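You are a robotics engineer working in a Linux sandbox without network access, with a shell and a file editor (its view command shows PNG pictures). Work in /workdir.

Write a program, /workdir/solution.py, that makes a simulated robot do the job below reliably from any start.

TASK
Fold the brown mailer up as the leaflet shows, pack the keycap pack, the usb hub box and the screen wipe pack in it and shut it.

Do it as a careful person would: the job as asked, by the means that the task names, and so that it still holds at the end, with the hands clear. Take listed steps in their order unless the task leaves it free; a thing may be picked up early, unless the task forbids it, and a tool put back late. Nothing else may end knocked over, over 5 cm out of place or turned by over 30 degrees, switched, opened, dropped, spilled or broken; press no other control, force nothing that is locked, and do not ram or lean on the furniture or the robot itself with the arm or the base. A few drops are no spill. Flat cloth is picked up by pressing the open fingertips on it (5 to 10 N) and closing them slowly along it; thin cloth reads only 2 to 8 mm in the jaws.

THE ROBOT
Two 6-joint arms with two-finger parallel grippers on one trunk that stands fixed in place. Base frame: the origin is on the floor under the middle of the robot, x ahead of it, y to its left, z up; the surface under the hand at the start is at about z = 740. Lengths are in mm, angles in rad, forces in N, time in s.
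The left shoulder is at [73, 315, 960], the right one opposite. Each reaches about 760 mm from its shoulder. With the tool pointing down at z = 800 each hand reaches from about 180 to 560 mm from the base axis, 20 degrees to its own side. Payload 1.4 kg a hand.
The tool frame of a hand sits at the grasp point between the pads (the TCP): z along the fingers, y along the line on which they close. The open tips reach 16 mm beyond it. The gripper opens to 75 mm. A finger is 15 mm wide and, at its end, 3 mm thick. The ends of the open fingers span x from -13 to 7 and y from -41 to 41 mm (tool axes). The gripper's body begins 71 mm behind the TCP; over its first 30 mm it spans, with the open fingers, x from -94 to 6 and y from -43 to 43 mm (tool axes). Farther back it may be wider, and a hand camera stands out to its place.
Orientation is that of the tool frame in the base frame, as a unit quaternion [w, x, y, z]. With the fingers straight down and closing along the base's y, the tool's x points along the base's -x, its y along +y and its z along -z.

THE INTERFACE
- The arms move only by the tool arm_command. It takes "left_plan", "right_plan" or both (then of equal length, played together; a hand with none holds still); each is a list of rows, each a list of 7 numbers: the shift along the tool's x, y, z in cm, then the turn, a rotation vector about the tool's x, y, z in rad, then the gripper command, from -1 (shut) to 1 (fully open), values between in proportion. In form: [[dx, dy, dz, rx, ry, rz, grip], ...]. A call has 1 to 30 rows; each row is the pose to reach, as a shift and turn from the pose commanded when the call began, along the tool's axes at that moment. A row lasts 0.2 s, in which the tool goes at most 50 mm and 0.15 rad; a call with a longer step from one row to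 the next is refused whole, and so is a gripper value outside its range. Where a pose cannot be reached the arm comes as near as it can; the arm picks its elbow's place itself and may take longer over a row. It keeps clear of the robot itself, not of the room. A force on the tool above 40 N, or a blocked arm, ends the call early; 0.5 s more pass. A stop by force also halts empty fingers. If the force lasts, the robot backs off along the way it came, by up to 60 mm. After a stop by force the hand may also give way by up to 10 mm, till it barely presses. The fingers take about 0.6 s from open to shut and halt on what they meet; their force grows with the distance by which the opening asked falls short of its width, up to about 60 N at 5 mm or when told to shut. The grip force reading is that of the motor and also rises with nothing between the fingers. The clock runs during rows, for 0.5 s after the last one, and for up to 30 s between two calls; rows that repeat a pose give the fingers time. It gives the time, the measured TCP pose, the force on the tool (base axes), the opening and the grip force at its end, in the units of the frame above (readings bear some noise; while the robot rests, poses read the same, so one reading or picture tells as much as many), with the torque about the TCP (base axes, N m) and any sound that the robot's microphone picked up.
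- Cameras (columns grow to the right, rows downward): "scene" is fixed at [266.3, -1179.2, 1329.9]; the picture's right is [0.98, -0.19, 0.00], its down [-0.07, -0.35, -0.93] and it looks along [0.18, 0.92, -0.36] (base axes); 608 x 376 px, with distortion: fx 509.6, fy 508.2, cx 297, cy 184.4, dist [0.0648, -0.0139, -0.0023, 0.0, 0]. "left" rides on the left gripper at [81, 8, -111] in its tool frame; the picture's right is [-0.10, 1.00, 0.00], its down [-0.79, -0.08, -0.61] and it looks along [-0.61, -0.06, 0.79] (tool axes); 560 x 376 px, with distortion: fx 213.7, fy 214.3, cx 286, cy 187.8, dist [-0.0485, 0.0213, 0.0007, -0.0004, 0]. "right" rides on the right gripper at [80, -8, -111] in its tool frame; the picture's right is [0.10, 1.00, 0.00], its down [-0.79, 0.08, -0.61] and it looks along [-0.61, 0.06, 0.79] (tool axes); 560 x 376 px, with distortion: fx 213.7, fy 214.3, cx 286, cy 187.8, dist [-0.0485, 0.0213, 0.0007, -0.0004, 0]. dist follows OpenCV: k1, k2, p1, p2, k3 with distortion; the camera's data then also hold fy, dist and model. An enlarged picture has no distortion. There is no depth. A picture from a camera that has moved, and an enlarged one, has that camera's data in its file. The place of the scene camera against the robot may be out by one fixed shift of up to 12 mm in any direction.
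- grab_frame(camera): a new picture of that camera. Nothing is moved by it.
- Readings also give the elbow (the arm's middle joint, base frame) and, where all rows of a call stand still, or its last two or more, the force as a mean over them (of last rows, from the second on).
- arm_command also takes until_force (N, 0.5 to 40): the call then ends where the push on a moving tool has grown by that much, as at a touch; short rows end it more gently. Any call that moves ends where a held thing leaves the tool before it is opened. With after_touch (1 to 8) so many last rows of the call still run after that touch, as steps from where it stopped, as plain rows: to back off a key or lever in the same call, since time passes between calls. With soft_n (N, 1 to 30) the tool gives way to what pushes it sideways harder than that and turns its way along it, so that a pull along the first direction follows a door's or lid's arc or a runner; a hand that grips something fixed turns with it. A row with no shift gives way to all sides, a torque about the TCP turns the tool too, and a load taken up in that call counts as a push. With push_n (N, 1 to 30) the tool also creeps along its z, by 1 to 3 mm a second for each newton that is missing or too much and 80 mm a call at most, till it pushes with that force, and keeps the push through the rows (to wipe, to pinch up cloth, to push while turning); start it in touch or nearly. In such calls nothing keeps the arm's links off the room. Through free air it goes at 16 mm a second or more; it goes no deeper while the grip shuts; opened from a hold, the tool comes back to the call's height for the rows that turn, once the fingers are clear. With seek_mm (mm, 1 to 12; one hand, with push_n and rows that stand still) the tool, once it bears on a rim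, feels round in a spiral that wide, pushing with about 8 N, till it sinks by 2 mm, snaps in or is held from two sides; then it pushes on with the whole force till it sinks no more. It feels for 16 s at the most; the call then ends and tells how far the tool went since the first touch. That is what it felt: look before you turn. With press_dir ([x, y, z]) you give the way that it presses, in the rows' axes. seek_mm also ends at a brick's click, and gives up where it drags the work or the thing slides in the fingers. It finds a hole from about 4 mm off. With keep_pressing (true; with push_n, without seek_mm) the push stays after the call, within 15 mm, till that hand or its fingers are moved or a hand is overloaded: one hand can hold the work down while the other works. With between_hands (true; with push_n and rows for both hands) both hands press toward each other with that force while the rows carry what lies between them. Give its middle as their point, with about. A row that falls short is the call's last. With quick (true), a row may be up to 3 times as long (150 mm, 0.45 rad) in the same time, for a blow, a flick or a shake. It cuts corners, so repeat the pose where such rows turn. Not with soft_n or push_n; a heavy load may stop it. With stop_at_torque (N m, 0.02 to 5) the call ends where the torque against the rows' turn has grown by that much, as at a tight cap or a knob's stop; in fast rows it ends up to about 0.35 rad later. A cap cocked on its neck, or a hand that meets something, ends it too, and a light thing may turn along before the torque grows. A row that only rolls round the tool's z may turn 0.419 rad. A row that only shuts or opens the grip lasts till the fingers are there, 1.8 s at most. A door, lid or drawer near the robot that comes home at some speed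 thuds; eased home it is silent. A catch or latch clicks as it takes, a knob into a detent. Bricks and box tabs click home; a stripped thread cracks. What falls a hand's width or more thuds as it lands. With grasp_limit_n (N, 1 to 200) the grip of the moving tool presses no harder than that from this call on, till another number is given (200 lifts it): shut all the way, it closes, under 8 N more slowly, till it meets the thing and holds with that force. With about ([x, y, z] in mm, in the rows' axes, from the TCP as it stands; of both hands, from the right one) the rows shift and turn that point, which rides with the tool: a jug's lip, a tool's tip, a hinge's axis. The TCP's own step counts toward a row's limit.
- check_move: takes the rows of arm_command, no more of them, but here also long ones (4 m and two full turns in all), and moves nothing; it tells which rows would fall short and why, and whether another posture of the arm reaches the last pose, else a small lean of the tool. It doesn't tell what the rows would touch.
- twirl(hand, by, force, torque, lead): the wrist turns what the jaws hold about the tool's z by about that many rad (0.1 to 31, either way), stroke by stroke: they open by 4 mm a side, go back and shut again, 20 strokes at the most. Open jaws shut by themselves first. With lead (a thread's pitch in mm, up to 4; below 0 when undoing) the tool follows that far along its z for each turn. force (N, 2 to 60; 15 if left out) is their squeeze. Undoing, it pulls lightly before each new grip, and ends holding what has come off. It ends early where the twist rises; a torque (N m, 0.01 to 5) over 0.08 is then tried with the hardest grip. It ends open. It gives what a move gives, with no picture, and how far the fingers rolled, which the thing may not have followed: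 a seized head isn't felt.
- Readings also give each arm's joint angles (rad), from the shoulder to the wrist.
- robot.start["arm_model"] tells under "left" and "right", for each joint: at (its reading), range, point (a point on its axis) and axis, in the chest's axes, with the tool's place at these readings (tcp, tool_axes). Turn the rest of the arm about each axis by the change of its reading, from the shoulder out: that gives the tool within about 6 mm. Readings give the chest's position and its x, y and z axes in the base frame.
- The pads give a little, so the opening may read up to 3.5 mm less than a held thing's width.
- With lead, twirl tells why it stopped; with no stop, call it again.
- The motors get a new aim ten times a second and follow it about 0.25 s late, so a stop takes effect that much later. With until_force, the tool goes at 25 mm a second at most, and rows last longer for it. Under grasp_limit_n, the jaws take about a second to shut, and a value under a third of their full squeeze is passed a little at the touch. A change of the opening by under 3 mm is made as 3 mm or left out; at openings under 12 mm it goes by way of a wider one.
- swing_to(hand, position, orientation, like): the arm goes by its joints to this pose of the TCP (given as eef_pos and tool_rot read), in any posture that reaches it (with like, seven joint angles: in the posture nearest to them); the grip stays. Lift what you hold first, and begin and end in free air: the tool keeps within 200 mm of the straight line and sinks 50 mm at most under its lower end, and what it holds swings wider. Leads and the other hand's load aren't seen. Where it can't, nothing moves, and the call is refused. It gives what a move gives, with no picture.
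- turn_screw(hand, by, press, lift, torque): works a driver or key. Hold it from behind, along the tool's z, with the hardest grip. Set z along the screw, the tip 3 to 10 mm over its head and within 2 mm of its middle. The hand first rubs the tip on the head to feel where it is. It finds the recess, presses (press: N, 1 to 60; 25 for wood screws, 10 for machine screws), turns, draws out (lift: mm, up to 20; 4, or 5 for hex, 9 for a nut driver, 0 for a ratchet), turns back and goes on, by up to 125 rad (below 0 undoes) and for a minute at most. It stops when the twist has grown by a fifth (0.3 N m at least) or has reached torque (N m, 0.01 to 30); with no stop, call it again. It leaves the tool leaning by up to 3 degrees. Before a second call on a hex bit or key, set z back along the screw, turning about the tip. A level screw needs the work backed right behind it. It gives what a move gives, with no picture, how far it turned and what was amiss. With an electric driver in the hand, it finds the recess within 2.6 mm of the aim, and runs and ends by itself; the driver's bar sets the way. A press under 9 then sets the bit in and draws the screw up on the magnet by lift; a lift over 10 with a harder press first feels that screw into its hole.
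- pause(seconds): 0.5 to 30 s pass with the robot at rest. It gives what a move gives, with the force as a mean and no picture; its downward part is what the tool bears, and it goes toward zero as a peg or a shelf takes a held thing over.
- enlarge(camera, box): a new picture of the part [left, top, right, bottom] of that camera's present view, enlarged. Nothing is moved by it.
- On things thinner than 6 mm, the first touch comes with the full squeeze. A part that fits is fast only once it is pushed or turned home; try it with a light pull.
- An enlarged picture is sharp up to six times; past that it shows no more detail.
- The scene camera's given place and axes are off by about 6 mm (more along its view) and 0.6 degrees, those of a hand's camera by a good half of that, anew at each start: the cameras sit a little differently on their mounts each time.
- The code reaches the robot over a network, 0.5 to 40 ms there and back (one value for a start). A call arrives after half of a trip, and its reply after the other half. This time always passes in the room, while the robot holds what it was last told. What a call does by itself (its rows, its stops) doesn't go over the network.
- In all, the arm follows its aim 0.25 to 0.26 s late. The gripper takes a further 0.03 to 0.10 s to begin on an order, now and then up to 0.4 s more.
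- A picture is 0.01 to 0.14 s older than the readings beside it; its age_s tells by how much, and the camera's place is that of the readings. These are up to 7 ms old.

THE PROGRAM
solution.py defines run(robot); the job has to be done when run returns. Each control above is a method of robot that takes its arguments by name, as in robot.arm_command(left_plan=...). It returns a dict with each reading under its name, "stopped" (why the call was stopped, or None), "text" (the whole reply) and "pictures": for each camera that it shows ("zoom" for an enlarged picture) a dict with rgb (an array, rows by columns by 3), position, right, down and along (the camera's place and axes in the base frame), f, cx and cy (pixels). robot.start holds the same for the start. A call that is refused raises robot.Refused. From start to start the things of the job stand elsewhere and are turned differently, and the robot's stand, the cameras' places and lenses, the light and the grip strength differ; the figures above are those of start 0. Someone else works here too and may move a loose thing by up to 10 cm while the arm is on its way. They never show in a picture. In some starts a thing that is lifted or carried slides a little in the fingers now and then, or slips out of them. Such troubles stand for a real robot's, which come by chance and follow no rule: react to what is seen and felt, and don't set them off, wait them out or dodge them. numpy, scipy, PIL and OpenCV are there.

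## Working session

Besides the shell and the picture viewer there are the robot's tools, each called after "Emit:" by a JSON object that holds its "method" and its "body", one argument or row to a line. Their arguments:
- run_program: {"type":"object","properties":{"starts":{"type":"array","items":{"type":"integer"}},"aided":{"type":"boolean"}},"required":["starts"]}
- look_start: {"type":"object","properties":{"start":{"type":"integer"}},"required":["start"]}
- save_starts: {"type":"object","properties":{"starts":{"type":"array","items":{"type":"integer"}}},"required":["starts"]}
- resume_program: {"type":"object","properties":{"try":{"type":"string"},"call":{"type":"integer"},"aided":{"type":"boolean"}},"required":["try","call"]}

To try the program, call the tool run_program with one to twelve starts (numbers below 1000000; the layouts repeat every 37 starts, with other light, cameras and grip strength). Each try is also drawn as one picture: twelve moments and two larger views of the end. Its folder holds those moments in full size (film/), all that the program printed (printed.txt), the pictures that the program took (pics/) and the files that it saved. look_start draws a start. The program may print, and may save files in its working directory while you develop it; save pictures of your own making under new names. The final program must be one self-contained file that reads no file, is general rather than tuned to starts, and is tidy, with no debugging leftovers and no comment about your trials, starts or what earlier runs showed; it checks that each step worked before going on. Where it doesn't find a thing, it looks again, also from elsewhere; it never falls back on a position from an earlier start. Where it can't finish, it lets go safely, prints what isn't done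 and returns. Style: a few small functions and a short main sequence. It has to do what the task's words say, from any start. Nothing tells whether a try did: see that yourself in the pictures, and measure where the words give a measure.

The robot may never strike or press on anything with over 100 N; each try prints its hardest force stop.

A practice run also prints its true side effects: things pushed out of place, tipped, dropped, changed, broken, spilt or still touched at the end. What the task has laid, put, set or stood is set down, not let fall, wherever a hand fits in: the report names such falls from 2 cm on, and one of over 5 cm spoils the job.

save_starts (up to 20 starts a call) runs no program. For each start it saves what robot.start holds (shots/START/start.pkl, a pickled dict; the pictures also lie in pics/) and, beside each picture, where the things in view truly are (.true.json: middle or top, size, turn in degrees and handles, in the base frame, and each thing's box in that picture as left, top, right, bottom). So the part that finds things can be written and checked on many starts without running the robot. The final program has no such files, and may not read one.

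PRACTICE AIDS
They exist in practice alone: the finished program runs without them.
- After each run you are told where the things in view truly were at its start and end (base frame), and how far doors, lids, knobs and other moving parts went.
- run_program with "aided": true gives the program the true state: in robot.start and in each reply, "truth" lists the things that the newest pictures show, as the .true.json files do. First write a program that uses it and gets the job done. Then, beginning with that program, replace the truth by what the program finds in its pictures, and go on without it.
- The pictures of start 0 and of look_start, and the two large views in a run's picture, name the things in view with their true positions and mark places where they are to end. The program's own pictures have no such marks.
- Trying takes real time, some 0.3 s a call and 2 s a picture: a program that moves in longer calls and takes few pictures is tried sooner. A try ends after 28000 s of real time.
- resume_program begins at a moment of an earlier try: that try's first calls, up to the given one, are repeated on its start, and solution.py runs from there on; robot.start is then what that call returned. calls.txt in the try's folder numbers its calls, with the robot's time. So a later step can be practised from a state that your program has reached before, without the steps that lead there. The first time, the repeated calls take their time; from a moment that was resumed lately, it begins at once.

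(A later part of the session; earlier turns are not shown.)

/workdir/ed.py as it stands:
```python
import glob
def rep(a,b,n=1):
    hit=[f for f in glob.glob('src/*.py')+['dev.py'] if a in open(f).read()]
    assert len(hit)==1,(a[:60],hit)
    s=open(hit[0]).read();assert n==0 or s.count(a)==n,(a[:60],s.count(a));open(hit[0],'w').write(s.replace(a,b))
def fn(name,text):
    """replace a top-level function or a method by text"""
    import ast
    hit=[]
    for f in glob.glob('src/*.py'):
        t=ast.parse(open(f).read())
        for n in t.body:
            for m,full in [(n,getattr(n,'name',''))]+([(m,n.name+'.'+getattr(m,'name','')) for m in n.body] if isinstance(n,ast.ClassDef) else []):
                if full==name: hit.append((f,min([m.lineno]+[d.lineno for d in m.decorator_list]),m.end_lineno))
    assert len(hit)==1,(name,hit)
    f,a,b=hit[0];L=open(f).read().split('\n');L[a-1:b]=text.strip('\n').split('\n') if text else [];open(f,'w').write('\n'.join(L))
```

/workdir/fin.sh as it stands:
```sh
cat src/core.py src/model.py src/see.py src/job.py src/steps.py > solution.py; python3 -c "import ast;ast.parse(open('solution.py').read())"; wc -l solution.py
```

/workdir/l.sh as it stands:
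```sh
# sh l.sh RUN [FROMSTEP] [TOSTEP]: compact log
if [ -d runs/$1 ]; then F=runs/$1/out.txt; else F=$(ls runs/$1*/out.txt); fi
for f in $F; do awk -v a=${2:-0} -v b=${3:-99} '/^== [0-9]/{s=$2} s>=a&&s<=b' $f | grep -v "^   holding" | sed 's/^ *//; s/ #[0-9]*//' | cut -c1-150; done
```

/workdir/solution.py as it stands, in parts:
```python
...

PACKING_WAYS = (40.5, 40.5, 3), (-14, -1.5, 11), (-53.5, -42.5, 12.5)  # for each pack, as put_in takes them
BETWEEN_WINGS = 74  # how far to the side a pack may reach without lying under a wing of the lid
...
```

```bash
cd /workdir && cat > pk2.py <<'EOF'
import glob,re,sys
for f in sorted(glob.glob('runs/%s*/out.txt'%sys.argv[1])):
    s=0;pk={};o=[];prev=''
    for l in open(f):
        m=re.match(r'== (\d+) ',l);l=l.strip()
        if m: s=int(m[1])
        for m in re.finditer(r'(scr|usb|key)\[(-?\d+) (-?\d+) (-?\d+)\](-?\d+)/(\d+)',l): pk[m[1]]=list(map(int,m.groups()[1:]))
        cur=' '.join(f'{pk[n][1]}' for n in('key','usb','scr') if n in pk and abs(pk[n][1])<80 and abs(pk[n][0])<50)
        if 12<=s<=15:
            if l.startswith('release'): o.append('| '+last+' >'+cur)
            if l.startswith('look') and prev.startswith(('put_in','draw_in')): o.append(('D ' if s==15 else '>')+cur+(f" ({pk['key'][3]}°)" if s>13 else ''))
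        last=cur;prev=l
    print(f[14:-8],' '.join(o))
EOF
python3 pk2.py 117; sh l.sh 117_start5572 15 15 | grep draw_in | cut -c1-100 | head -14
```

```text
5570 | 37 >40 | 44 -3 >44 -2 | 46 4 -44 >49 7 -46
5571 | 39 >42 | 45 0 >51 0 | 51 4 -44 >51 6 -47
5572 | 41 >42 | 44 -1 >49 0 | 51 7 -40 >52 10 -45
5574 | 37 >38 | 41 -4 >47 -5 | 52 8 -40 >54 11 -42
5577 | 39 >40 | 48 0 >50 1 | 50 6 -42 >51 8 -46
5579 | 39 >40 | 46 1 >50 2 | 50 5 -44 >50 6 -48
draw_in L[-42 34 114]e[1 0 -1]w0 R[-8 -92 67]e[1 0 -3]w0 M[1 1 -1] B=91
draw_in L[3 52 31]e[-1 1 -1]w0 R[-8 -92 67]e[2 0 -3]w0
draw_in L[6 49 25]e[2 -3 1]w0
draw_in L[5 48 25]e[1 5 1]w0
draw_in L[5 47 25]e[1 5 1]w0
draw_in L[5 47 24]e[1 4 0]w0
draw_in L[6 44 25]e[2 2 1]w0 key[3 54 12]-3/0
draw_in L[7 39 25]e[3 -3 1]w0
draw_in L[-54 21 130]e[2 -3 3]w0 B=90 key[3 53 12]-3/0
draw_in L[-43 35 114]e[0 1 -1]w0 R[-9 -92 67]e[1 -1 -3]w0 B=91
draw_in L[3 53 31]e[-1 2 -1]w0
draw_in L[5 51 25]e[1 0 1]w0f9 R[-8 -92 67]e[1 -1 -3]w0
draw_in L[3 49 25]e[-1 6 1]w0
draw_in L[3 48 25]e[-1 6 1]w0
```

```bash
cd /workdir && cat > e.py <<'EOF'
from ed import *
rep('''(40.5, 40.5, 3), (-14, -1.5, 11), (-53.5, -42.5, 12.5)''','''(39.5, 39.5, 3), (-15, -4, 11), (-53.5, -44, 12.5)''')
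EOF
python3 e.py && sh fin.sh && mkdir -p old/v11 && cp src/*.py old/v11/ && cp solution.py old/final3.py; grep -n -E "pickle|open\(|truth|Spy|imwrite" solution.py
```

```text
1525 solution.py
```

Emit:
{"method": "run_program", "body": {
  "starts": [7416,7418,7423,7425,7426,7428,7430,7431,7432,7433,7434,7435]
}}

```text
start 7416: the program ran to its end; ended at 1133 s after 626 calls; force stops 0; side effects: none; picture: runs/118_start7416/film.png
truly, at the start (base frame, mm): brown mailer middle [339.0, 23.0, 741.0], turned -122.0 degrees; keycap pack middle [425.0, 435.0, 749.0], turned 73.0 degrees; brown mailer inside top [343.0, 20.0, 743.0], turned -122.0 degrees; usb hub box middle [249.0, 349.0, 749.0], turned -95.0 degrees; screen wipe pack middle [273.0, -367.0, 748.0], turned 82.0 degrees; brown mailer right outer wall middle [273.0, -83.0, 741.0], turned to -0.0 degrees (shut 90.0, open 0.0); brown mailer right front ear middle [205.0, -29.0, 741.0], turned to -0.0 degrees (shut 90.0, open 0.0); brown mailer right wall top middle [254.0, -113.0, 741.0], turned to 0.0 degrees (shut 90.0, open 0.0); brown mailer front wall middle [265.0, 69.0, 741.0], turned to 0.0 degrees (shut 90.0, open 0.0); brown mailer right inner wall middle [236.0, -142.0, 741.0], turned to 0.0 degrees (shut 90.0, open 0.0); brown mailer right back ear middle [352.0, -121.0, 741.0], turned to 0.0 degrees (shut 90.0, open 0.0); brown mailer back wall middle [414.0, -24.0, 741.0], turned to -0.0 degrees (shut 90.0, open 0.0); brown mailer left front ear middle [327.0, 166.0, 741.0], turned to -0.0 degrees (shut 90.0, open 0.0); brown mailer left outer wall middle [405.0, 129.0, 741.0], turned to -0.0 degrees (shut 90.0, open 0.0); brown mailer right lid wing middle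 [432.0, -159.0, 741.0], turned to 0.0 degrees (shut 90.0, open 0.0); brown mailer lid middle [487.0, -70.0, 741.0], turned to -0.0 degrees (shut 90.0, open 0.0)
truly, at the end (base frame, mm): brown mailer middle [401.0, 2.0, 741.0], turned -90.0 degrees; brown mailer left wall top middle [400.0, 92.0, 805.0], turned to 89.7 degrees (shut 90.0, open 0.0); brown mailer right wall top middle [401.0, -88.0, 805.0], turned to 89.5 degrees (shut 90.0, open 0.0); brown mailer left outer wall middle [400.0, 96.0, 773.0], turned to 89.6 degrees (shut 90.0, open 0.0); brown mailer right outer wall middle [401.0, -92.0, 773.0], turned to 89.6 degrees (shut 90.0, open 0.0); brown mailer left inner wall middle [400.0, 88.0, 774.0], turned to 89.7 degrees (shut 90.0, open 0.0); brown mailer right inner wall middle [401.0, -84.0, 774.0], turned to 89.9 degrees (shut 90.0, open 0.0); brown mailer right lid wing middle [402.0, -79.0, 779.0], turned to 92.2 degrees (shut 90.0, open 0.0); brown mailer lid middle [401.0, 2.0, 802.0], turned to 91.5 degrees (shut 90.0, open 0.0); brown mailer front wall middle [344.0, 2.0, 773.0], turned to 89.5 degrees (shut 90.0, open 0.0); brown mailer back wall middle [457.0, 2.0, 773.0], turned to 90.9 degrees (shut 90.0, open 0.0); leaflet middle [729.0, -265.0, 873.0], turned -87.0 degrees
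truly, parts that move: brown mailer right outer wall turns from 90 (shut) to 0 (open) degrees: -0 at the start, -0.1 to 90.4 on the way, 89.6 at the end; brown mailer right front ear turns from 90 (shut) to 0 (open) degrees: -0 at the start, -11.2 to 143.6 on the way, 89.5 at the end; brown mailer right wall top turns from 90 (shut) to 0 (open) degrees: 0 at the start, -0.3 to 90.3 on the way, 89.5 at the end; brown mailer front wall turns from 90 (shut) to 0 (open) degrees: 0 at the start, 0 to 140.3 on the way, 89.5 at the end; brown mailer right inner wall turns from 90 (shut) to 0 (open) degrees: 0 at the start, 0 to 100.7 on the way, 89.9 at the end; brown mailer right back ear turns from 90 (shut) to 0 (open) degrees: 0 at the start, -14.3 to 143.2 on the way, 89.5 at the end; brown mailer back wall turns from 90 (shut) to 0 (open) degrees: -0 at the start, -0 to 91.2 on the way, 90.9 at the end; brown mailer left front ear turns from 90 (shut) to 0 (open) degrees: -0 at the start, -11.2 to 145 on the way, 89.5 at the end
The mailer is folded, packed and shut.

start 7418: the program ran to its end; ended at 1218 s after 676 calls; force stops 0; side effects: none; picture: runs/118_start7418/film.png
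truly, at the start (base frame, mm): brown mailer middle [319.0, 189.0, 741.0], turned -122.0 degrees; keycap pack middle [248.0, 448.0, 749.0], turned -40.0 degrees; brown mailer inside top [322.0, 187.0, 743.0], turned -122.0 degrees; usb hub box middle [339.0, 442.0, 749.0], turned -83.0 degrees; screen wipe pack middle [420.0, -283.0, 748.0], turned -122.0 degrees; brown mailer right wall top middle [234.0, 53.0, 741.0], turned to 0.0 degrees (shut 90.0, open 0.0); brown mailer right inner wall middle [216.0, 24.0, 741.0], turned to 0.0 degrees (shut 90.0, open 0.0); brown mailer right outer wall middle [253.0, 83.0, 741.0], turned to -0.0 degrees (shut 90.0, open 0.0); brown mailer right back ear middle [331.0, 46.0, 741.0], turned to 0.0 degrees (shut 90.0, open 0.0); brown mailer left front ear middle [306.0, 332.0, 741.0], turned to -0.0 degrees (shut 90.0, open 0.0); brown mailer left outer wall middle [385.0, 295.0, 741.0], turned to -0.0 degrees (shut 90.0, open 0.0); brown mailer left wall top middle [403.0, 325.0, 741.0], turned to 0.0 degrees (shut 90.0, open 0.0); brown mailer right front ear middle [184.0, 137.0, 741.0], turned to -0.0 degrees (shut 90.0, open 0.0); brown mailer left inner wall middle [421.0, 354.0, 741.0], turned to 0.0 degrees (shut 90.0, open 0.0); brown mailer right lid wing middle [411.0, 7.0, 741.0], turned to 0.0 degrees (shut 90.0, open 0.0); brown mailer front wall middle [244.0, 235.0, 741.0], turned to 0.0 degrees (shut 90.0, open 0.0)
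truly, at the end (base frame, mm): brown mailer middle [394.0, -1.0, 741.0], turned -90.0 degrees; brown mailer left wall top middle [394.0, 89.0, 805.0], turned to 90.1 degrees (shut 90.0, open 0.0); brown mailer right wall top middle [394.0, -91.0, 805.0], turned to 89.5 degrees (shut 90.0, open 0.0); brown mailer left outer wall middle [394.0, 92.0, 773.0], turned to 89.6 degrees (shut 90.0, open 0.0); brown mailer left inner wall middle [394.0, 85.0, 774.0], turned to 89.2 degrees (shut 90.0, open 0.0); brown mailer right outer wall middle [394.0, -95.0, 773.0], turned to 89.6 degrees (shut 90.0, open 0.0); brown mailer right inner wall middle [394.0, -88.0, 774.0], turned to 89.9 degrees (shut 90.0, open 0.0); brown mailer right lid wing middle [395.0, -82.0, 779.0], turned to 91.8 degrees (shut 90.0, open 0.0); brown mailer lid middle [394.0, -1.0, 802.0], turned to 91.5 degrees (shut 90.0, open 0.0); leaflet middle [692.0, -253.0, 873.0], turned -90.0 degrees; brown mailer front wall middle [337.0, -1.0, 773.0], turned to 89.4 degrees (shut 90.0, open 0.0); brown mailer back wall middle [450.0, -1.0, 773.0], turned to 90.9 degrees (shut 90.0, open 0.0)
truly, parts that move: brown mailer right wall top turns from 90 (shut) to 0 (open) degrees: 0 at the start, -0.3 to 90.4 on the way, 89.5 at the end; brown mailer right inner wall turns from 90 (shut) to 0 (open) degrees: 0 at the start, 0 to 107.7 on the way, 89.9 at the end; brown mailer right outer wall turns from 90 (shut) to 0 (open) degrees: -0 at the start, -0.1 to 90.4 on the way, 89.6 at the end; brown mailer right back ear turns from 90 (shut) to 0 (open) degrees: 0 at the start, -17.1 to 146 on the way, 89.5 at the end; brown mailer left front ear turns from 90 (shut) to 0 (open) degrees: -0 at the start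, -12.6 to 143.3 on the way, 89.5 at the end; brown mailer left outer wall turns from 90 (shut) to 0 (open) degrees: -0 at the start, -0 to 90.4 on the way, 89.6 at the end; brown mailer left wall top turns from 90 (shut) to 0 (open) degrees: 0 at the start, 0 to 91.4 on the way, 90.1 at the end; brown mailer right front ear turns from 90 (shut) to 0 (open) degrees: -0 at the start, -12.6 to 144 on the way, 89.5 at the end
The mailer is folded, packed and shut.

start 7423: the program ran to its end; ended at 1135 s after 642 calls; force stops 0; side effects: none; picture: runs/118_start7423/film.png
truly, at the start (base frame, mm): brown mailer middle [244.0, 30.0, 741.0], turned -92.0 degrees; keycap pack middle [443.0, 276.0, 749.0], turned 10.0 degrees; brown mailer inside top [248.0, 30.0, 743.0], turned -92.0 degrees; usb hub box middle [230.0, 393.0, 749.0], turned 49.0 degrees; screen wipe pack middle [319.0, -311.0, 748.0], turned 65.0 degrees; brown mailer right outer wall middle [241.0, -95.0, 741.0], turned to -0.0 degrees (shut 90.0, open 0.0); brown mailer left inner wall middle [250.0, 224.0, 741.0], turned to 0.0 degrees (shut 90.0, open 0.0); brown mailer right back ear middle [327.0, -88.0, 741.0], turned to 0.0 degrees (shut 90.0, open 0.0); brown mailer left back ear middle [334.0, 142.0, 741.0], turned to 0.0 degrees (shut 90.0, open 0.0); brown mailer left wall top middle [249.0, 190.0, 741.0], turned to 0.0 degrees (shut 90.0, open 0.0); brown mailer right wall top middle [239.0, -130.0, 741.0], turned to 0.0 degrees (shut 90.0, open 0.0); brown mailer back wall middle [332.0, 27.0, 741.0], turned to -0.0 degrees (shut 90.0, open 0.0); brown mailer left lid wing middle [422.0, 130.0, 741.0], turned to 0.0 degrees (shut 90.0, open 0.0); brown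 mailer left outer wall middle [248.0, 155.0, 741.0], turned to -0.0 degrees (shut 90.0, open 0.0); brown mailer right front ear middle [154.0, -82.0, 741.0], turned to -0.0 degrees (shut 90.0, open 0.0); brown mailer right inner wall middle [238.0, -164.0, 741.0], turned to 0.0 degrees (shut 90.0, open 0.0)
truly, at the end (base frame, mm): brown mailer middle [405.0, 1.0, 741.0], turned -89.0 degrees; brown mailer left wall top middle [404.0, 91.0, 805.0], turned to 90.4 degrees (shut 90.0, open 0.0); brown mailer right wall top middle [406.0, -89.0, 805.0], turned to 89.7 degrees (shut 90.0, open 0.0); brown mailer left outer wall middle [404.0, 95.0, 773.0], turned to 89.6 degrees (shut 90.0, open 0.0); brown mailer right outer wall middle [406.0, -92.0, 773.0], turned to 89.6 degrees (shut 90.0, open 0.0); brown mailer left inner wall middle [404.0, 88.0, 773.0], turned to 88.9 degrees (shut 90.0, open 0.0); brown mailer right inner wall middle [406.0, -85.0, 774.0], turned to 89.7 degrees (shut 90.0, open 0.0); brown mailer right lid wing middle [407.0, -81.0, 779.0], turned to 90.7 degrees (shut 90.0, open 0.0); leaflet middle [669.0, -349.0, 873.0], turned -83.0 degrees; brown mailer lid middle [406.0, 1.0, 802.0], turned to 91.5 degrees (shut 90.0, open 0.0); brown mailer front wall middle [348.0, 1.0, 773.0], turned to 89.4 degrees (shut 90.0, open 0.0); brown mailer back wall middle [461.0, 2.0, 773.0], turned to 90.9 degrees (shut 90.0, open 0.0)
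truly, parts that move: brown mailer right outer wall turns from 90 (shut) to 0 (open) degrees: -0 at the start, -0 to 90.4 on the way, 89.6 at the end; brown mailer left inner wall turns from 90 (shut) to 0 (open) degrees: 0 at the start, 0 to 106.2 on the way, 88.9 at the end; brown mailer right back ear turns from 90 (shut) to 0 (open) degrees: 0 at the start, -20 to 145.2 on the way, 89.5 at the end; brown mailer left back ear turns from 90 (shut) to 0 (open) degrees: 0 at the start, -20 to 147 on the way, 89.5 at the end; brown mailer left wall top turns from 90 (shut) to 0 (open) degrees: 0 at the start, 0 to 91.3 on the way, 90.4 at the end; brown mailer right wall top turns from 90 (shut) to 0 (open) degrees: 0 at the start, -0.3 to 90.8 on the way, 89.7 at the end; brown mailer back wall turns from 90 (shut) to 0 (open) degrees: -0 at the start, -0 to 91.6 on the way, 90.9 at the end; brown mailer left lid wing turns from 90 (shut) to 0 (open) degrees: 0 at the start, -0.1 to 167.1 on the way, 90.9 at the end
The mailer is folded, packed and shut.

start 7425: the program ran to its end; ended at 1218 s after 683 calls; force stops 0; side effects: none; picture: runs/118_start7425/film.png
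truly, at the start (base frame, mm): brown mailer middle [339.0, -49.0, 741.0], turned -118.0 degrees; keycap pack middle [276.0, 275.0, 749.0], turned 6.0 degrees; brown mailer inside top [343.0, -51.0, 743.0], turned -118.0 degrees; usb hub box middle [533.0, 168.0, 749.0], turned -134.0 degrees; screen wipe pack middle [351.0, -462.0, 748.0], turned 9.0 degrees; brown mailer right back ear middle [361.0, -191.0, 741.0], turned to 0.0 degrees (shut 90.0, open 0.0); brown mailer right outer wall middle [280.0, -159.0, 741.0], turned to -0.0 degrees (shut 90.0, open 0.0); brown mailer right wall top middle [264.0, -190.0, 741.0], turned to 0.0 degrees (shut 90.0, open 0.0); brown mailer right inner wall middle [248.0, -220.0, 741.0], turned to 0.0 degrees (shut 90.0, open 0.0); brown mailer right lid wing middle [444.0, -224.0, 741.0], turned to 0.0 degrees (shut 90.0, open 0.0); brown mailer back wall middle [417.0, -91.0, 741.0], turned to -0.0 degrees (shut 90.0, open 0.0); brown mailer left front ear middle [317.0, 93.0, 741.0], turned to -0.0 degrees (shut 90.0, open 0.0); brown mailer lid middle [493.0, -131.0, 741.0], turned to -0.0 degrees (shut 90.0, open 0.0); brown mailer right front ear middle [209.0, -110.0, 741.0], turned to -0.0 degrees (shut 90.0, open 0.0); brown mailer left outer wall middle [398.0, 61.0, 741.0], turned to -0.0 degrees (shut 90.0, open 0.0); brown mailer left wall top middle [415.0, 92.0, 741.0], turned to 0.0 degrees (shut 90.0, open 0.0)
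truly, at the end (base frame, mm): brown mailer middle [407.0, 1.0, 741.0], turned -90.0 degrees; brown mailer left wall top middle [407.0, 91.0, 805.0], turned to 90.0 degrees (shut 90.0, open 0.0); brown mailer right wall top middle [407.0, -89.0, 805.0], turned to 89.1 degrees (shut 90.0, open 0.0); brown mailer left outer wall middle [407.0, 94.0, 773.0], turned to 89.6 degrees (shut 90.0, open 0.0); brown mailer right outer wall middle [407.0, -93.0, 773.0], turned to 89.6 degrees (shut 90.0, open 0.0); brown mailer left inner wall middle [407.0, 87.0, 774.0], turned to 89.3 degrees (shut 90.0, open 0.0); brown mailer right inner wall middle [407.0, -86.0, 774.0], turned to 90.2 degrees (shut 90.0, open 0.0); brown mailer right lid wing middle [408.0, -81.0, 779.0], turned to 91.5 degrees (shut 90.0, open 0.0); brown mailer lid middle [407.0, 1.0, 802.0], turned to 91.5 degrees (shut 90.0, open 0.0); brown mailer front wall middle [350.0, 1.0, 773.0], turned to 89.4 degrees (shut 90.0, open 0.0); brown mailer back wall middle [463.0, 1.0, 773.0], turned to 90.9 degrees (shut 90.0, open 0.0); leaflet middle [756.0, -354.0, 873.0], turned -80.0 degrees
truly, parts that move: brown mailer right back ear turns from 90 (shut) to 0 (open) degrees: 0 at the start, -18.5 to 146.4 on the way, 89.5 at the end; brown mailer right outer wall turns from 90 (shut) to 0 (open) degrees: -0 at the start, -0.1 to 90.4 on the way, 89.6 at the end; brown mailer right wall top turns from 90 (shut) to 0 (open) degrees: 0 at the start, -0.3 to 90.5 on the way, 89.1 at the end; brown mailer right inner wall turns from 90 (shut) to 0 (open) degrees: 0 at the start, 0 to 110.3 on the way, 90.2 at the end; brown mailer right lid wing turns from 90 (shut) to 0 (open) degrees: 0 at the start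, -0.6 to 164.6 on the way, 91.5 at the end; brown mailer back wall turns from 90 (shut) to 0 (open) degrees: -0 at the start, -0 to 91.2 on the way, 90.9 at the end; brown mailer left front ear turns from 90 (shut) to 0 (open) degrees: -0 at the start, -11.1 to 145.8 on the way, 89.5 at the end; brown mailer lid turns from 90 (shut) to 0 (open) degrees: -0 at the start, -29.6 to 91.5 on the way, 91.5 at the end
The mailer is folded, packed and shut.

start 7426: the program ran to its end; ended at 1121 s after 621 calls; force stops 0; side effects: none; picture: runs/118_start7426/film.png
truly, at the start (base frame, mm): brown mailer middle [299.0, 115.0, 741.0], turned -92.0 degrees; keycap pack middle [310.0, 457.0, 749.0], turned 155.0 degrees; brown mailer inside top [303.0, 115.0, 743.0], turned -92.0 degrees; usb hub box middle [478.0, 419.0, 749.0], turned 125.0 degrees; screen wipe pack middle [400.0, -356.0, 748.0], turned 120.0 degrees; brown mailer right outer wall middle [293.0, -10.0, 741.0], turned to -0.0 degrees (shut 90.0, open 0.0); brown mailer right wall top middle [292.0, -45.0, 741.0], turned to 0.0 degrees (shut 90.0, open 0.0); brown mailer left inner wall middle [307.0, 309.0, 741.0], turned to 0.0 degrees (shut 90.0, open 0.0); brown mailer right front ear middle [207.0, 4.0, 741.0], turned to -0.0 degrees (shut 90.0, open 0.0); brown mailer right inner wall middle [290.0, -79.0, 741.0], turned to 0.0 degrees (shut 90.0, open 0.0); brown mailer left wall top middle [305.0, 275.0, 741.0], turned to 0.0 degrees (shut 90.0, open 0.0); brown mailer left outer wall middle [304.0, 240.0, 741.0], turned to -0.0 degrees (shut 90.0, open 0.0); brown mailer left back ear middle [390.0, 226.0, 741.0], turned to 0.0 degrees (shut 90.0, open 0.0);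 brown mailer right back ear middle [380.0, -4.0, 741.0], turned to 0.0 degrees (shut 90.0, open 0.0); brown mailer front wall middle [211.0, 119.0, 741.0], turned to 0.0 degrees (shut 90.0, open 0.0); brown mailer left front ear middle [217.0, 233.0, 741.0], turned to -0.0 degrees (shut 90.0, open 0.0)
truly, at the end (base frame, mm): brown mailer middle [393.0, 2.0, 741.0], turned -90.0 degrees; brown mailer left wall top middle [393.0, 92.0, 804.0], turned to 90.8 degrees (shut 90.0, open 0.0); brown mailer right wall top middle [393.0, -88.0, 805.0], turned to 89.6 degrees (shut 90.0, open 0.0); brown mailer left outer wall middle [393.0, 95.0, 773.0], turned to 89.6 degrees (shut 90.0, open 0.0); brown mailer right outer wall middle [393.0, -92.0, 773.0], turned to 89.6 degrees (shut 90.0, open 0.0); brown mailer left inner wall middle [393.0, 88.0, 773.0], turned to 88.6 degrees (shut 90.0, open 0.0); brown mailer left lid wing middle [394.0, 83.0, 779.0], turned to 91.0 degrees (shut 90.0, open 0.0); brown mailer right inner wall middle [393.0, -85.0, 774.0], turned to 89.7 degrees (shut 90.0, open 0.0); brown mailer right lid wing middle [394.0, -79.0, 779.0], turned to 92.0 degrees (shut 90.0, open 0.0); brown mailer lid middle [394.0, 2.0, 802.0], turned to 91.5 degrees (shut 90.0, open 0.0); brown mailer front wall middle [336.0, 2.0, 773.0], turned to 89.5 degrees (shut 90.0, open 0.0); brown mailer back wall middle [449.0, 2.0, 773.0], turned to 90.9 degrees (shut 90.0, open 0.0); leaflet middle [711.0, -206.0, 873.0], turned -108.0 degrees
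truly, parts that move: brown mailer right outer wall turns from 90 (shut) to 0 (open) degrees: -0 at the start, -0.1 to 90.4 on the way, 89.6 at the end; brown mailer right wall top turns from 90 (shut) to 0 (open) degrees: 0 at the start, -0.3 to 90.2 on the way, 89.6 at the end; brown mailer left inner wall turns from 90 (shut) to 0 (open) degrees: 0 at the start, 0 to 102.9 on the way, 88.6 at the end; brown mailer right front ear turns from 90 (shut) to 0 (open) degrees: -0 at the start, -13.9 to 143 on the way, 89.5 at the end; brown mailer right inner wall turns from 90 (shut) to 0 (open) degrees: 0 at the start, 0 to 105.6 on the way, 89.7 at the end; brown mailer left wall top turns from 90 (shut) to 0 (open) degrees: 0 at the start, 0 to 91 on the way, 90.8 at the end; brown mailer left outer wall turns from 90 (shut) to 0 (open) degrees: -0 at the start, -0 to 90.4 on the way, 89.6 at the end; brown mailer left back ear turns from 90 (shut) to 0 (open) degrees: 0 at the start, -18.6 to 148.1 on the way, 89.5 at the end
The mailer is folded, packed and shut.

start 7428: the program ran to its end; ended at 1294 s after 728 calls; force stops 0; side effects: none; picture: runs/118_start7428/film.png
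truly, at the start (base frame, mm): brown mailer middle [452.0, 23.0, 741.0], turned -83.0 degrees; keycap pack middle [581.0, 314.0, 749.0], turned 97.0 degrees; brown mailer inside top [456.0, 24.0, 743.0], turned -83.0 degrees; usb hub box middle [397.0, 313.0, 749.0], turned -120.0 degrees; screen wipe pack middle [483.0, -351.0, 748.0], turned 161.0 degrees; brown mailer left inner wall middle [428.0, 216.0, 741.0], turned to 0.0 degrees (shut 90.0, open 0.0); brown mailer left wall top middle [432.0, 182.0, 741.0], turned to 0.0 degrees (shut 90.0, open 0.0); brown mailer left outer wall middle [436.0, 147.0, 741.0], turned to -0.0 degrees (shut 90.0, open 0.0); brown mailer left front ear middle [352.0, 126.0, 741.0], turned to -0.0 degrees (shut 90.0, open 0.0); brown mailer right front ear middle [380.0, -102.0, 741.0], turned to -0.0 degrees (shut 90.0, open 0.0); brown mailer left back ear middle [524.0, 148.0, 741.0], turned to 0.0 degrees (shut 90.0, open 0.0); brown mailer front wall middle [365.0, 12.0, 741.0], turned to 0.0 degrees (shut 90.0, open 0.0); brown mailer right outer wall middle [467.0, -101.0, 741.0], turned to -0.0 degrees (shut 90.0, open 0.0); brown mailer right wall top middle [471.0, -136.0, 741.0], turned to 0.0 degrees (shut 90.0, open 0.0); brown mailer left lid wing middle [612.0, 149.0, 741.0], turned to 0.0 degrees (shut 90.0, open 0.0); brown mailer right inner wall middle [475.0, -170.0, 741.0], turned to 0.0 degrees (shut 90.0, open 0.0)
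truly, at the end (base frame, mm): brown mailer middle [407.0, 4.0, 741.0], turned -89.0 degrees; brown mailer left wall top middle [405.0, 95.0, 805.0], turned to 89.8 degrees (shut 90.0, open 0.0); brown mailer right wall top middle [409.0, -86.0, 805.0], turned to 89.8 degrees (shut 90.0, open 0.0); brown mailer left outer wall middle [405.0, 98.0, 773.0], turned to 89.6 degrees (shut 90.0, open 0.0); brown mailer right outer wall middle [409.0, -89.0, 773.0], turned to 89.6 degrees (shut 90.0, open 0.0); brown mailer left inner wall middle [405.0, 91.0, 774.0], turned to 89.6 degrees (shut 90.0, open 0.0); brown mailer right inner wall middle [409.0, -82.0, 774.0], turned to 89.5 degrees (shut 90.0, open 0.0); brown mailer right lid wing middle [410.0, -77.0, 779.0], turned to 91.2 degrees (shut 90.0, open 0.0); brown mailer lid middle [408.0, 4.0, 802.0], turned to 91.5 degrees (shut 90.0, open 0.0); brown mailer front wall middle [350.0, 3.0, 773.0], turned to 89.4 degrees (shut 90.0, open 0.0); brown mailer back wall middle [463.0, 6.0, 773.0], turned to 90.9 degrees (shut 90.0, open 0.0)
truly, parts that move: brown mailer left inner wall turns from 90 (shut) to 0 (open) degrees: 0 at the start, -0.1 to 108.8 on the way, 89.6 at the end; brown mailer left wall top turns from 90 (shut) to 0 (open) degrees: 0 at the start, 0 to 90.5 on the way, 89.8 at the end; brown mailer left outer wall turns from 90 (shut) to 0 (open) degrees: -0 at the start, -0 to 90.4 on the way, 89.6 at the end; brown mailer left front ear turns from 90 (shut) to 0 (open) degrees: -0 at the start, -13.5 to 145.2 on the way, 89.5 at the end; brown mailer right front ear turns from 90 (shut) to 0 (open) degrees: -0 at the start, -13.5 to 143.6 on the way, 89.5 at the end; brown mailer left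 back ear turns from 90 (shut) to 0 (open) degrees: 0 at the start, -13.5 to 144.4 on the way, 89.5 at the end; brown mailer front wall turns from 90 (shut) to 0 (open) degrees: 0 at the start, 0 to 141.4 on the way, 89.4 at the end; brown mailer right outer wall turns from 90 (shut) to 0 (open) degrees: -0 at the start, -0.1 to 90.4 on the way, 89.6 at the end
The mailer is folded, packed and shut.

start 7430: the program ran to its end; ended at 1139 s after 641 calls; force stops 0; side effects: none; picture: runs/118_start7430/film.png
truly, at the start (base frame, mm): brown mailer middle [451.0, -116.0, 741.0], turned -68.0 degrees; keycap pack middle [369.0, 294.0, 749.0], turned 120.0 degrees; brown mailer inside top [454.0, -115.0, 743.0], turned -68.0 degrees; usb hub box middle [550.0, 187.0, 749.0], turned 81.0 degrees; screen wipe pack middle [390.0, -384.0, 748.0], turned -22.0 degrees; brown mailer left inner wall middle [378.0, 64.0, 741.0], turned to 0.0 degrees (shut 90.0, open 0.0); brown mailer front wall middle [369.0, -149.0, 741.0], turned to 0.0 degrees (shut 90.0, open 0.0); brown mailer right front ear middle [413.0, -255.0, 741.0], turned to -0.0 degrees (shut 90.0, open 0.0); brown mailer left wall top middle [390.0, 32.0, 741.0], turned to 0.0 degrees (shut 90.0, open 0.0); brown mailer left outer wall middle [404.0, -1.0, 741.0], turned to -0.0 degrees (shut 90.0, open 0.0); brown mailer left front ear middle [327.0, -42.0, 741.0], turned to -0.0 degrees (shut 90.0, open 0.0); brown mailer right outer wall middle [497.0, -232.0, 741.0], turned to -0.0 degrees (shut 90.0, open 0.0); brown mailer right wall top middle [511.0, -265.0, 741.0], turned to 0.0 degrees (shut 90.0, open 0.0); brown mailer left back ear middle [488.0, 23.0, 741.0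], turned to 0.0 degrees (shut 90.0, open 0.0); brown mailer right inner wall middle [523.0, -296.0, 741.0], turned to 0.0 degrees (shut 90.0, open 0.0); brown mailer back wall middle [532.0, -83.0, 741.0], turned to -0.0 degrees (shut 90.0, open 0.0)
truly, at the end (base frame, mm): brown mailer middle [390.0, 4.0, 741.0], turned -89.0 degrees; brown mailer left wall top middle [389.0, 94.0, 805.0], turned to 90.0 degrees (shut 90.0, open 0.0); brown mailer right wall top middle [391.0, -86.0, 805.0], turned to 89.4 degrees (shut 90.0, open 0.0); brown mailer left outer wall middle [389.0, 98.0, 773.0], turned to 89.6 degrees (shut 90.0, open 0.0); brown mailer right outer wall middle [391.0, -90.0, 773.0], turned to 89.6 degrees (shut 90.0, open 0.0); brown mailer left inner wall middle [389.0, 90.0, 774.0], turned to 89.3 degrees (shut 90.0, open 0.0); brown mailer right inner wall middle [391.0, -82.0, 774.0], turned to 90.0 degrees (shut 90.0, open 0.0); brown mailer right lid wing middle [392.0, -77.0, 779.0], turned to 91.7 degrees (shut 90.0, open 0.0); brown mailer lid middle [391.0, 4.0, 802.0], turned to 91.5 degrees (shut 90.0, open 0.0); brown mailer front wall middle [333.0, 3.0, 773.0], turned to 89.5 degrees (shut 90.0, open 0.0); brown mailer back wall middle [446.0, 5.0, 773.0], turned to 90.9 degrees (shut 90.0, open 0.0)
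truly, parts that move: brown mailer left inner wall turns from 90 (shut) to 0 (open) degrees: 0 at the start, 0 to 106.6 on the way, 89.3 at the end; brown mailer front wall turns from 90 (shut) to 0 (open) degrees: 0 at the start, 0 to 142.5 on the way, 89.5 at the end; brown mailer right front ear turns from 90 (shut) to 0 (open) degrees: -0 at the start, -16.8 to 145 on the way, 89.5 at the end; brown mailer left wall top turns from 90 (shut) to 0 (open) degrees: 0 at the start, 0 to 90.8 on the way, 90 at the end; brown mailer left outer wall turns from 90 (shut) to 0 (open) degrees: -0 at the start, -0 to 90.4 on the way, 89.6 at the end; brown mailer left front ear turns from 90 (shut) to 0 (open) degrees: -0 at the start, -16.8 to 145.6 on the way, 89.5 at the end; brown mailer right outer wall turns from 90 (shut) to 0 (open) degrees: -0 at the start, -0.1 to 90.4 on the way, 89.6 at the end; brown mailer right wall top turns from 90 (shut) to 0 (open) degrees: 0 at the start, -0.3 to 90.2 on the way, 89.4 at the end
The mailer is folded, packed and shut.

start 7431: the program ran to its end; ended at 1216 s after 703 calls; force stops 0; side effects: none; picture: runs/118_start7431/film.png
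truly, at the start (base frame, mm): brown mailer middle [413.0, 28.0, 741.0], turned -104.0 degrees; keycap pack middle [355.0, 322.0, 749.0], turned -61.0 degrees; brown mailer inside top [417.0, 27.0, 743.0], turned -104.0 degrees; usb hub box middle [489.0, 380.0, 749.0], turned -112.0 degrees; screen wipe pack middle [314.0, -271.0, 748.0], turned 34.0 degrees; brown mailer right front ear middle [301.0, -62.0, 741.0], turned to -0.0 degrees (shut 90.0, open 0.0); brown mailer front wall middle [328.0, 50.0, 741.0], turned to 0.0 degrees (shut 90.0, open 0.0); brown mailer right outer wall middle [382.0, -93.0, 741.0], turned to -0.0 degrees (shut 90.0, open 0.0); brown mailer left front ear middle [358.0, 161.0, 741.0], turned to -0.0 degrees (shut 90.0, open 0.0); brown mailer right wall top middle [373.0, -127.0, 741.0], turned to 0.0 degrees (shut 90.0, open 0.0); brown mailer right inner wall middle [365.0, -160.0, 741.0], turned to 0.0 degrees (shut 90.0, open 0.0); brown mailer left wall top middle [453.0, 183.0, 741.0], turned to 0.0 degrees (shut 90.0, open 0.0); brown mailer left inner wall middle [461.0, 216.0, 741.0], turned to 0.0 degrees (shut 90.0, open 0.0); brown mailer left outer wall middle [444.0, 149.0, 741.0], turned to -0.0 degrees (shut 90.0, open 0.0); brown mailer right back ear middle [468.0, -105.0, 741.0], turned to 0.0 degrees (shut 90.0, open 0.0); brown mailer back wall middle [499.0, 6.0, 741.0], turned to -0.0 degrees (shut 90.0, open 0.0)
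truly, at the end (base frame, mm): brown mailer middle [394.0, 7.0, 741.0], turned -90.0 degrees; brown mailer left wall top middle [393.0, 98.0, 805.0], turned to 89.6 degrees (shut 90.0, open 0.0); brown mailer right wall top middle [395.0, -83.0, 805.0], turned to 89.2 degrees (shut 90.0, open 0.0); brown mailer left outer wall middle [393.0, 101.0, 773.0], turned to 89.6 degrees (shut 90.0, open 0.0); brown mailer right outer wall middle [395.0, -86.0, 773.0], turned to 89.6 degrees (shut 90.0, open 0.0); brown mailer right inner wall middle [395.0, -79.0, 774.0], turned to 90.1 degrees (shut 90.0, open 0.0); brown mailer right lid wing middle [396.0, -74.0, 779.0], turned to 90.6 degrees (shut 90.0, open 0.0); brown mailer lid middle [395.0, 7.0, 802.0], turned to 91.5 degrees (shut 90.0, open 0.0); brown mailer front wall middle [337.0, 7.0, 773.0], turned to 89.4 degrees (shut 90.0, open 0.0); brown mailer back wall middle [450.0, 8.0, 773.0], turned to 90.9 degrees (shut 90.0, open 0.0); leaflet middle [750.0, -281.0, 873.0], turned -109.0 degrees
truly, parts that move: brown mailer right front ear turns from 90 (shut) to 0 (open) degrees: -0 at the start, -12 to 143.6 on the way, 89.5 at the end; brown mailer front wall turns from 90 (shut) to 0 (open) degrees: 0 at the start, 0 to 140.7 on the way, 89.4 at the end; brown mailer right outer wall turns from 90 (shut) to 0 (open) degrees: -0 at the start, -0 to 90.4 on the way, 89.6 at the end; brown mailer left front ear turns from 90 (shut) to 0 (open) degrees: -0 at the start, -12 to 143.7 on the way, 89.5 at the end; brown mailer right wall top turns from 90 (shut) to 0 (open) degrees: 0 at the start, -0.3 to 90.2 on the way, 89.2 at the end; brown mailer right inner wall turns from 90 (shut) to 0 (open) degrees: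 0 at the start, 0 to 107.6 on the way, 90.1 at the end; brown mailer left wall top turns from 90 (shut) to 0 (open) degrees: 0 at the start, 0 to 90.5 on the way, 89.6 at the end; brown mailer left inner wall turns from 90 (shut) to 0 (open) degrees: 0 at the start, 0 to 109.9 on the way, 89.8 at the end
The mailer is folded, packed and shut.

start 7432: the program ran to its end; ended at 1149 s after 632 calls; force stops 0; side effects: none; picture: runs/118_start7432/film.png
truly, at the start (base frame, mm): brown mailer middle [426.0, -71.0, 741.0], turned -68.0 degrees; keycap pack middle [303.0, 219.0, 749.0], turned -98.0 degrees; brown mailer inside top [429.0, -70.0, 743.0], turned -68.0 degrees; usb hub box middle [566.0, 328.0, 749.0], turned 76.0 degrees; screen wipe pack middle [400.0, -458.0, 748.0], turned -153.0 degrees; brown mailer right front ear middle [389.0, -210.0, 741.0], turned to -0.0 degrees (shut 90.0, open 0.0); brown mailer front wall middle [344.0, -104.0, 741.0], turned to 0.0 degrees (shut 90.0, open 0.0); brown mailer right outer wall middle [473.0, -187.0, 741.0], turned to -0.0 degrees (shut 90.0, open 0.0); brown mailer right wall top middle [486.0, -219.0, 741.0], turned to 0.0 degrees (shut 90.0, open 0.0); brown mailer right inner wall middle [499.0, -251.0, 741.0], turned to 0.0 degrees (shut 90.0, open 0.0); brown mailer left front ear middle [302.0, 2.0, 741.0], turned to -0.0 degrees (shut 90.0, open 0.0); brown mailer right back ear middle [549.0, -145.0, 741.0], turned to 0.0 degrees (shut 90.0, open 0.0); brown mailer back wall middle [507.0, -38.0, 741.0], turned to -0.0 degrees (shut 90.0, open 0.0); brown mailer left outer wall middle [378.0, 45.0, 741.0], turned to -0.0 degrees (shut 90.0, open 0.0); headphones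 middle [350.0, 750.0, 1037.0], turned 80.0 degrees; brown mailer left wall top middle [365.0, 77.0, 741.0], turned to 0.0 degrees (shut 90.0, open 0.0)
truly, at the end (base frame, mm): brown mailer middle [402.0, 6.0, 741.0], turned -89.0 degrees; brown mailer left wall top middle [401.0, 96.0, 804.0], turned to 90.6 degrees (shut 90.0, open 0.0); brown mailer right wall top middle [403.0, -84.0, 805.0], turned to 89.9 degrees (shut 90.0, open 0.0); brown mailer left outer wall middle [401.0, 99.0, 773.0], turned to 89.6 degrees (shut 90.0, open 0.0); brown mailer right outer wall middle [403.0, -88.0, 773.0], turned to 89.6 degrees (shut 90.0, open 0.0); brown mailer left inner wall middle [401.0, 92.0, 773.0], turned to 88.7 degrees (shut 90.0, open 0.0); brown mailer left lid wing middle [402.0, 87.0, 779.0], turned to 93.0 degrees (shut 90.0, open 0.0); brown mailer right inner wall middle [403.0, -81.0, 774.0], turned to 89.4 degrees (shut 90.0, open 0.0); brown mailer right lid wing middle [404.0, -76.0, 779.0], turned to 91.2 degrees (shut 90.0, open 0.0); brown mailer lid middle [402.0, 6.0, 802.0], turned to 91.5 degrees (shut 90.0, open 0.0); brown mailer front wall middle [345.0, 5.0, 773.0], turned to 89.4 degrees (shut 90.0, open 0.0); brown mailer back wall middle [458.0, 6.0, 773.0], turned to 90.9 degrees (shut 90.0, open 0.0)
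truly, parts that move: brown mailer right front ear turns from 90 (shut) to 0 (open) degrees: -0 at the start, -13.3 to 143 on the way, 89.5 at the end; brown mailer front wall turns from 90 (shut) to 0 (open) degrees: 0 at the start, 0 to 141.3 on the way, 89.4 at the end; brown mailer right outer wall turns from 90 (shut) to 0 (open) degrees: -0 at the start, -0.1 to 90.4 on the way, 89.6 at the end; brown mailer right wall top turns from 90 (shut) to 0 (open) degrees: 0 at the start, -0.3 to 91.3 on the way, 89.9 at the end; brown mailer right inner wall turns from 90 (shut) to 0 (open) degrees: 0 at the start, 0 to 110.1 on the way, 89.4 at the end; brown mailer left front ear turns from 90 (shut) to 0 (open) degrees: -0 at the start, -13.3 to 142.5 on the way, 89.5 at the end; brown mailer right back ear turns from 90 (shut) to 0 (open) degrees: 0 at the start, -14.5 to 146.5 on the way, 89.5 at the end; brown mailer back wall turns from 90 (shut) to 0 (open) degrees: -0 at the start, -0 to 92.1 on the way, 90.9 at the end
The mailer is folded, packed and shut.

start 7433: the program ran to its end; ended at 1184 s after 663 calls; force stops 0; side effects: none; picture: runs/118_start7433/film.png
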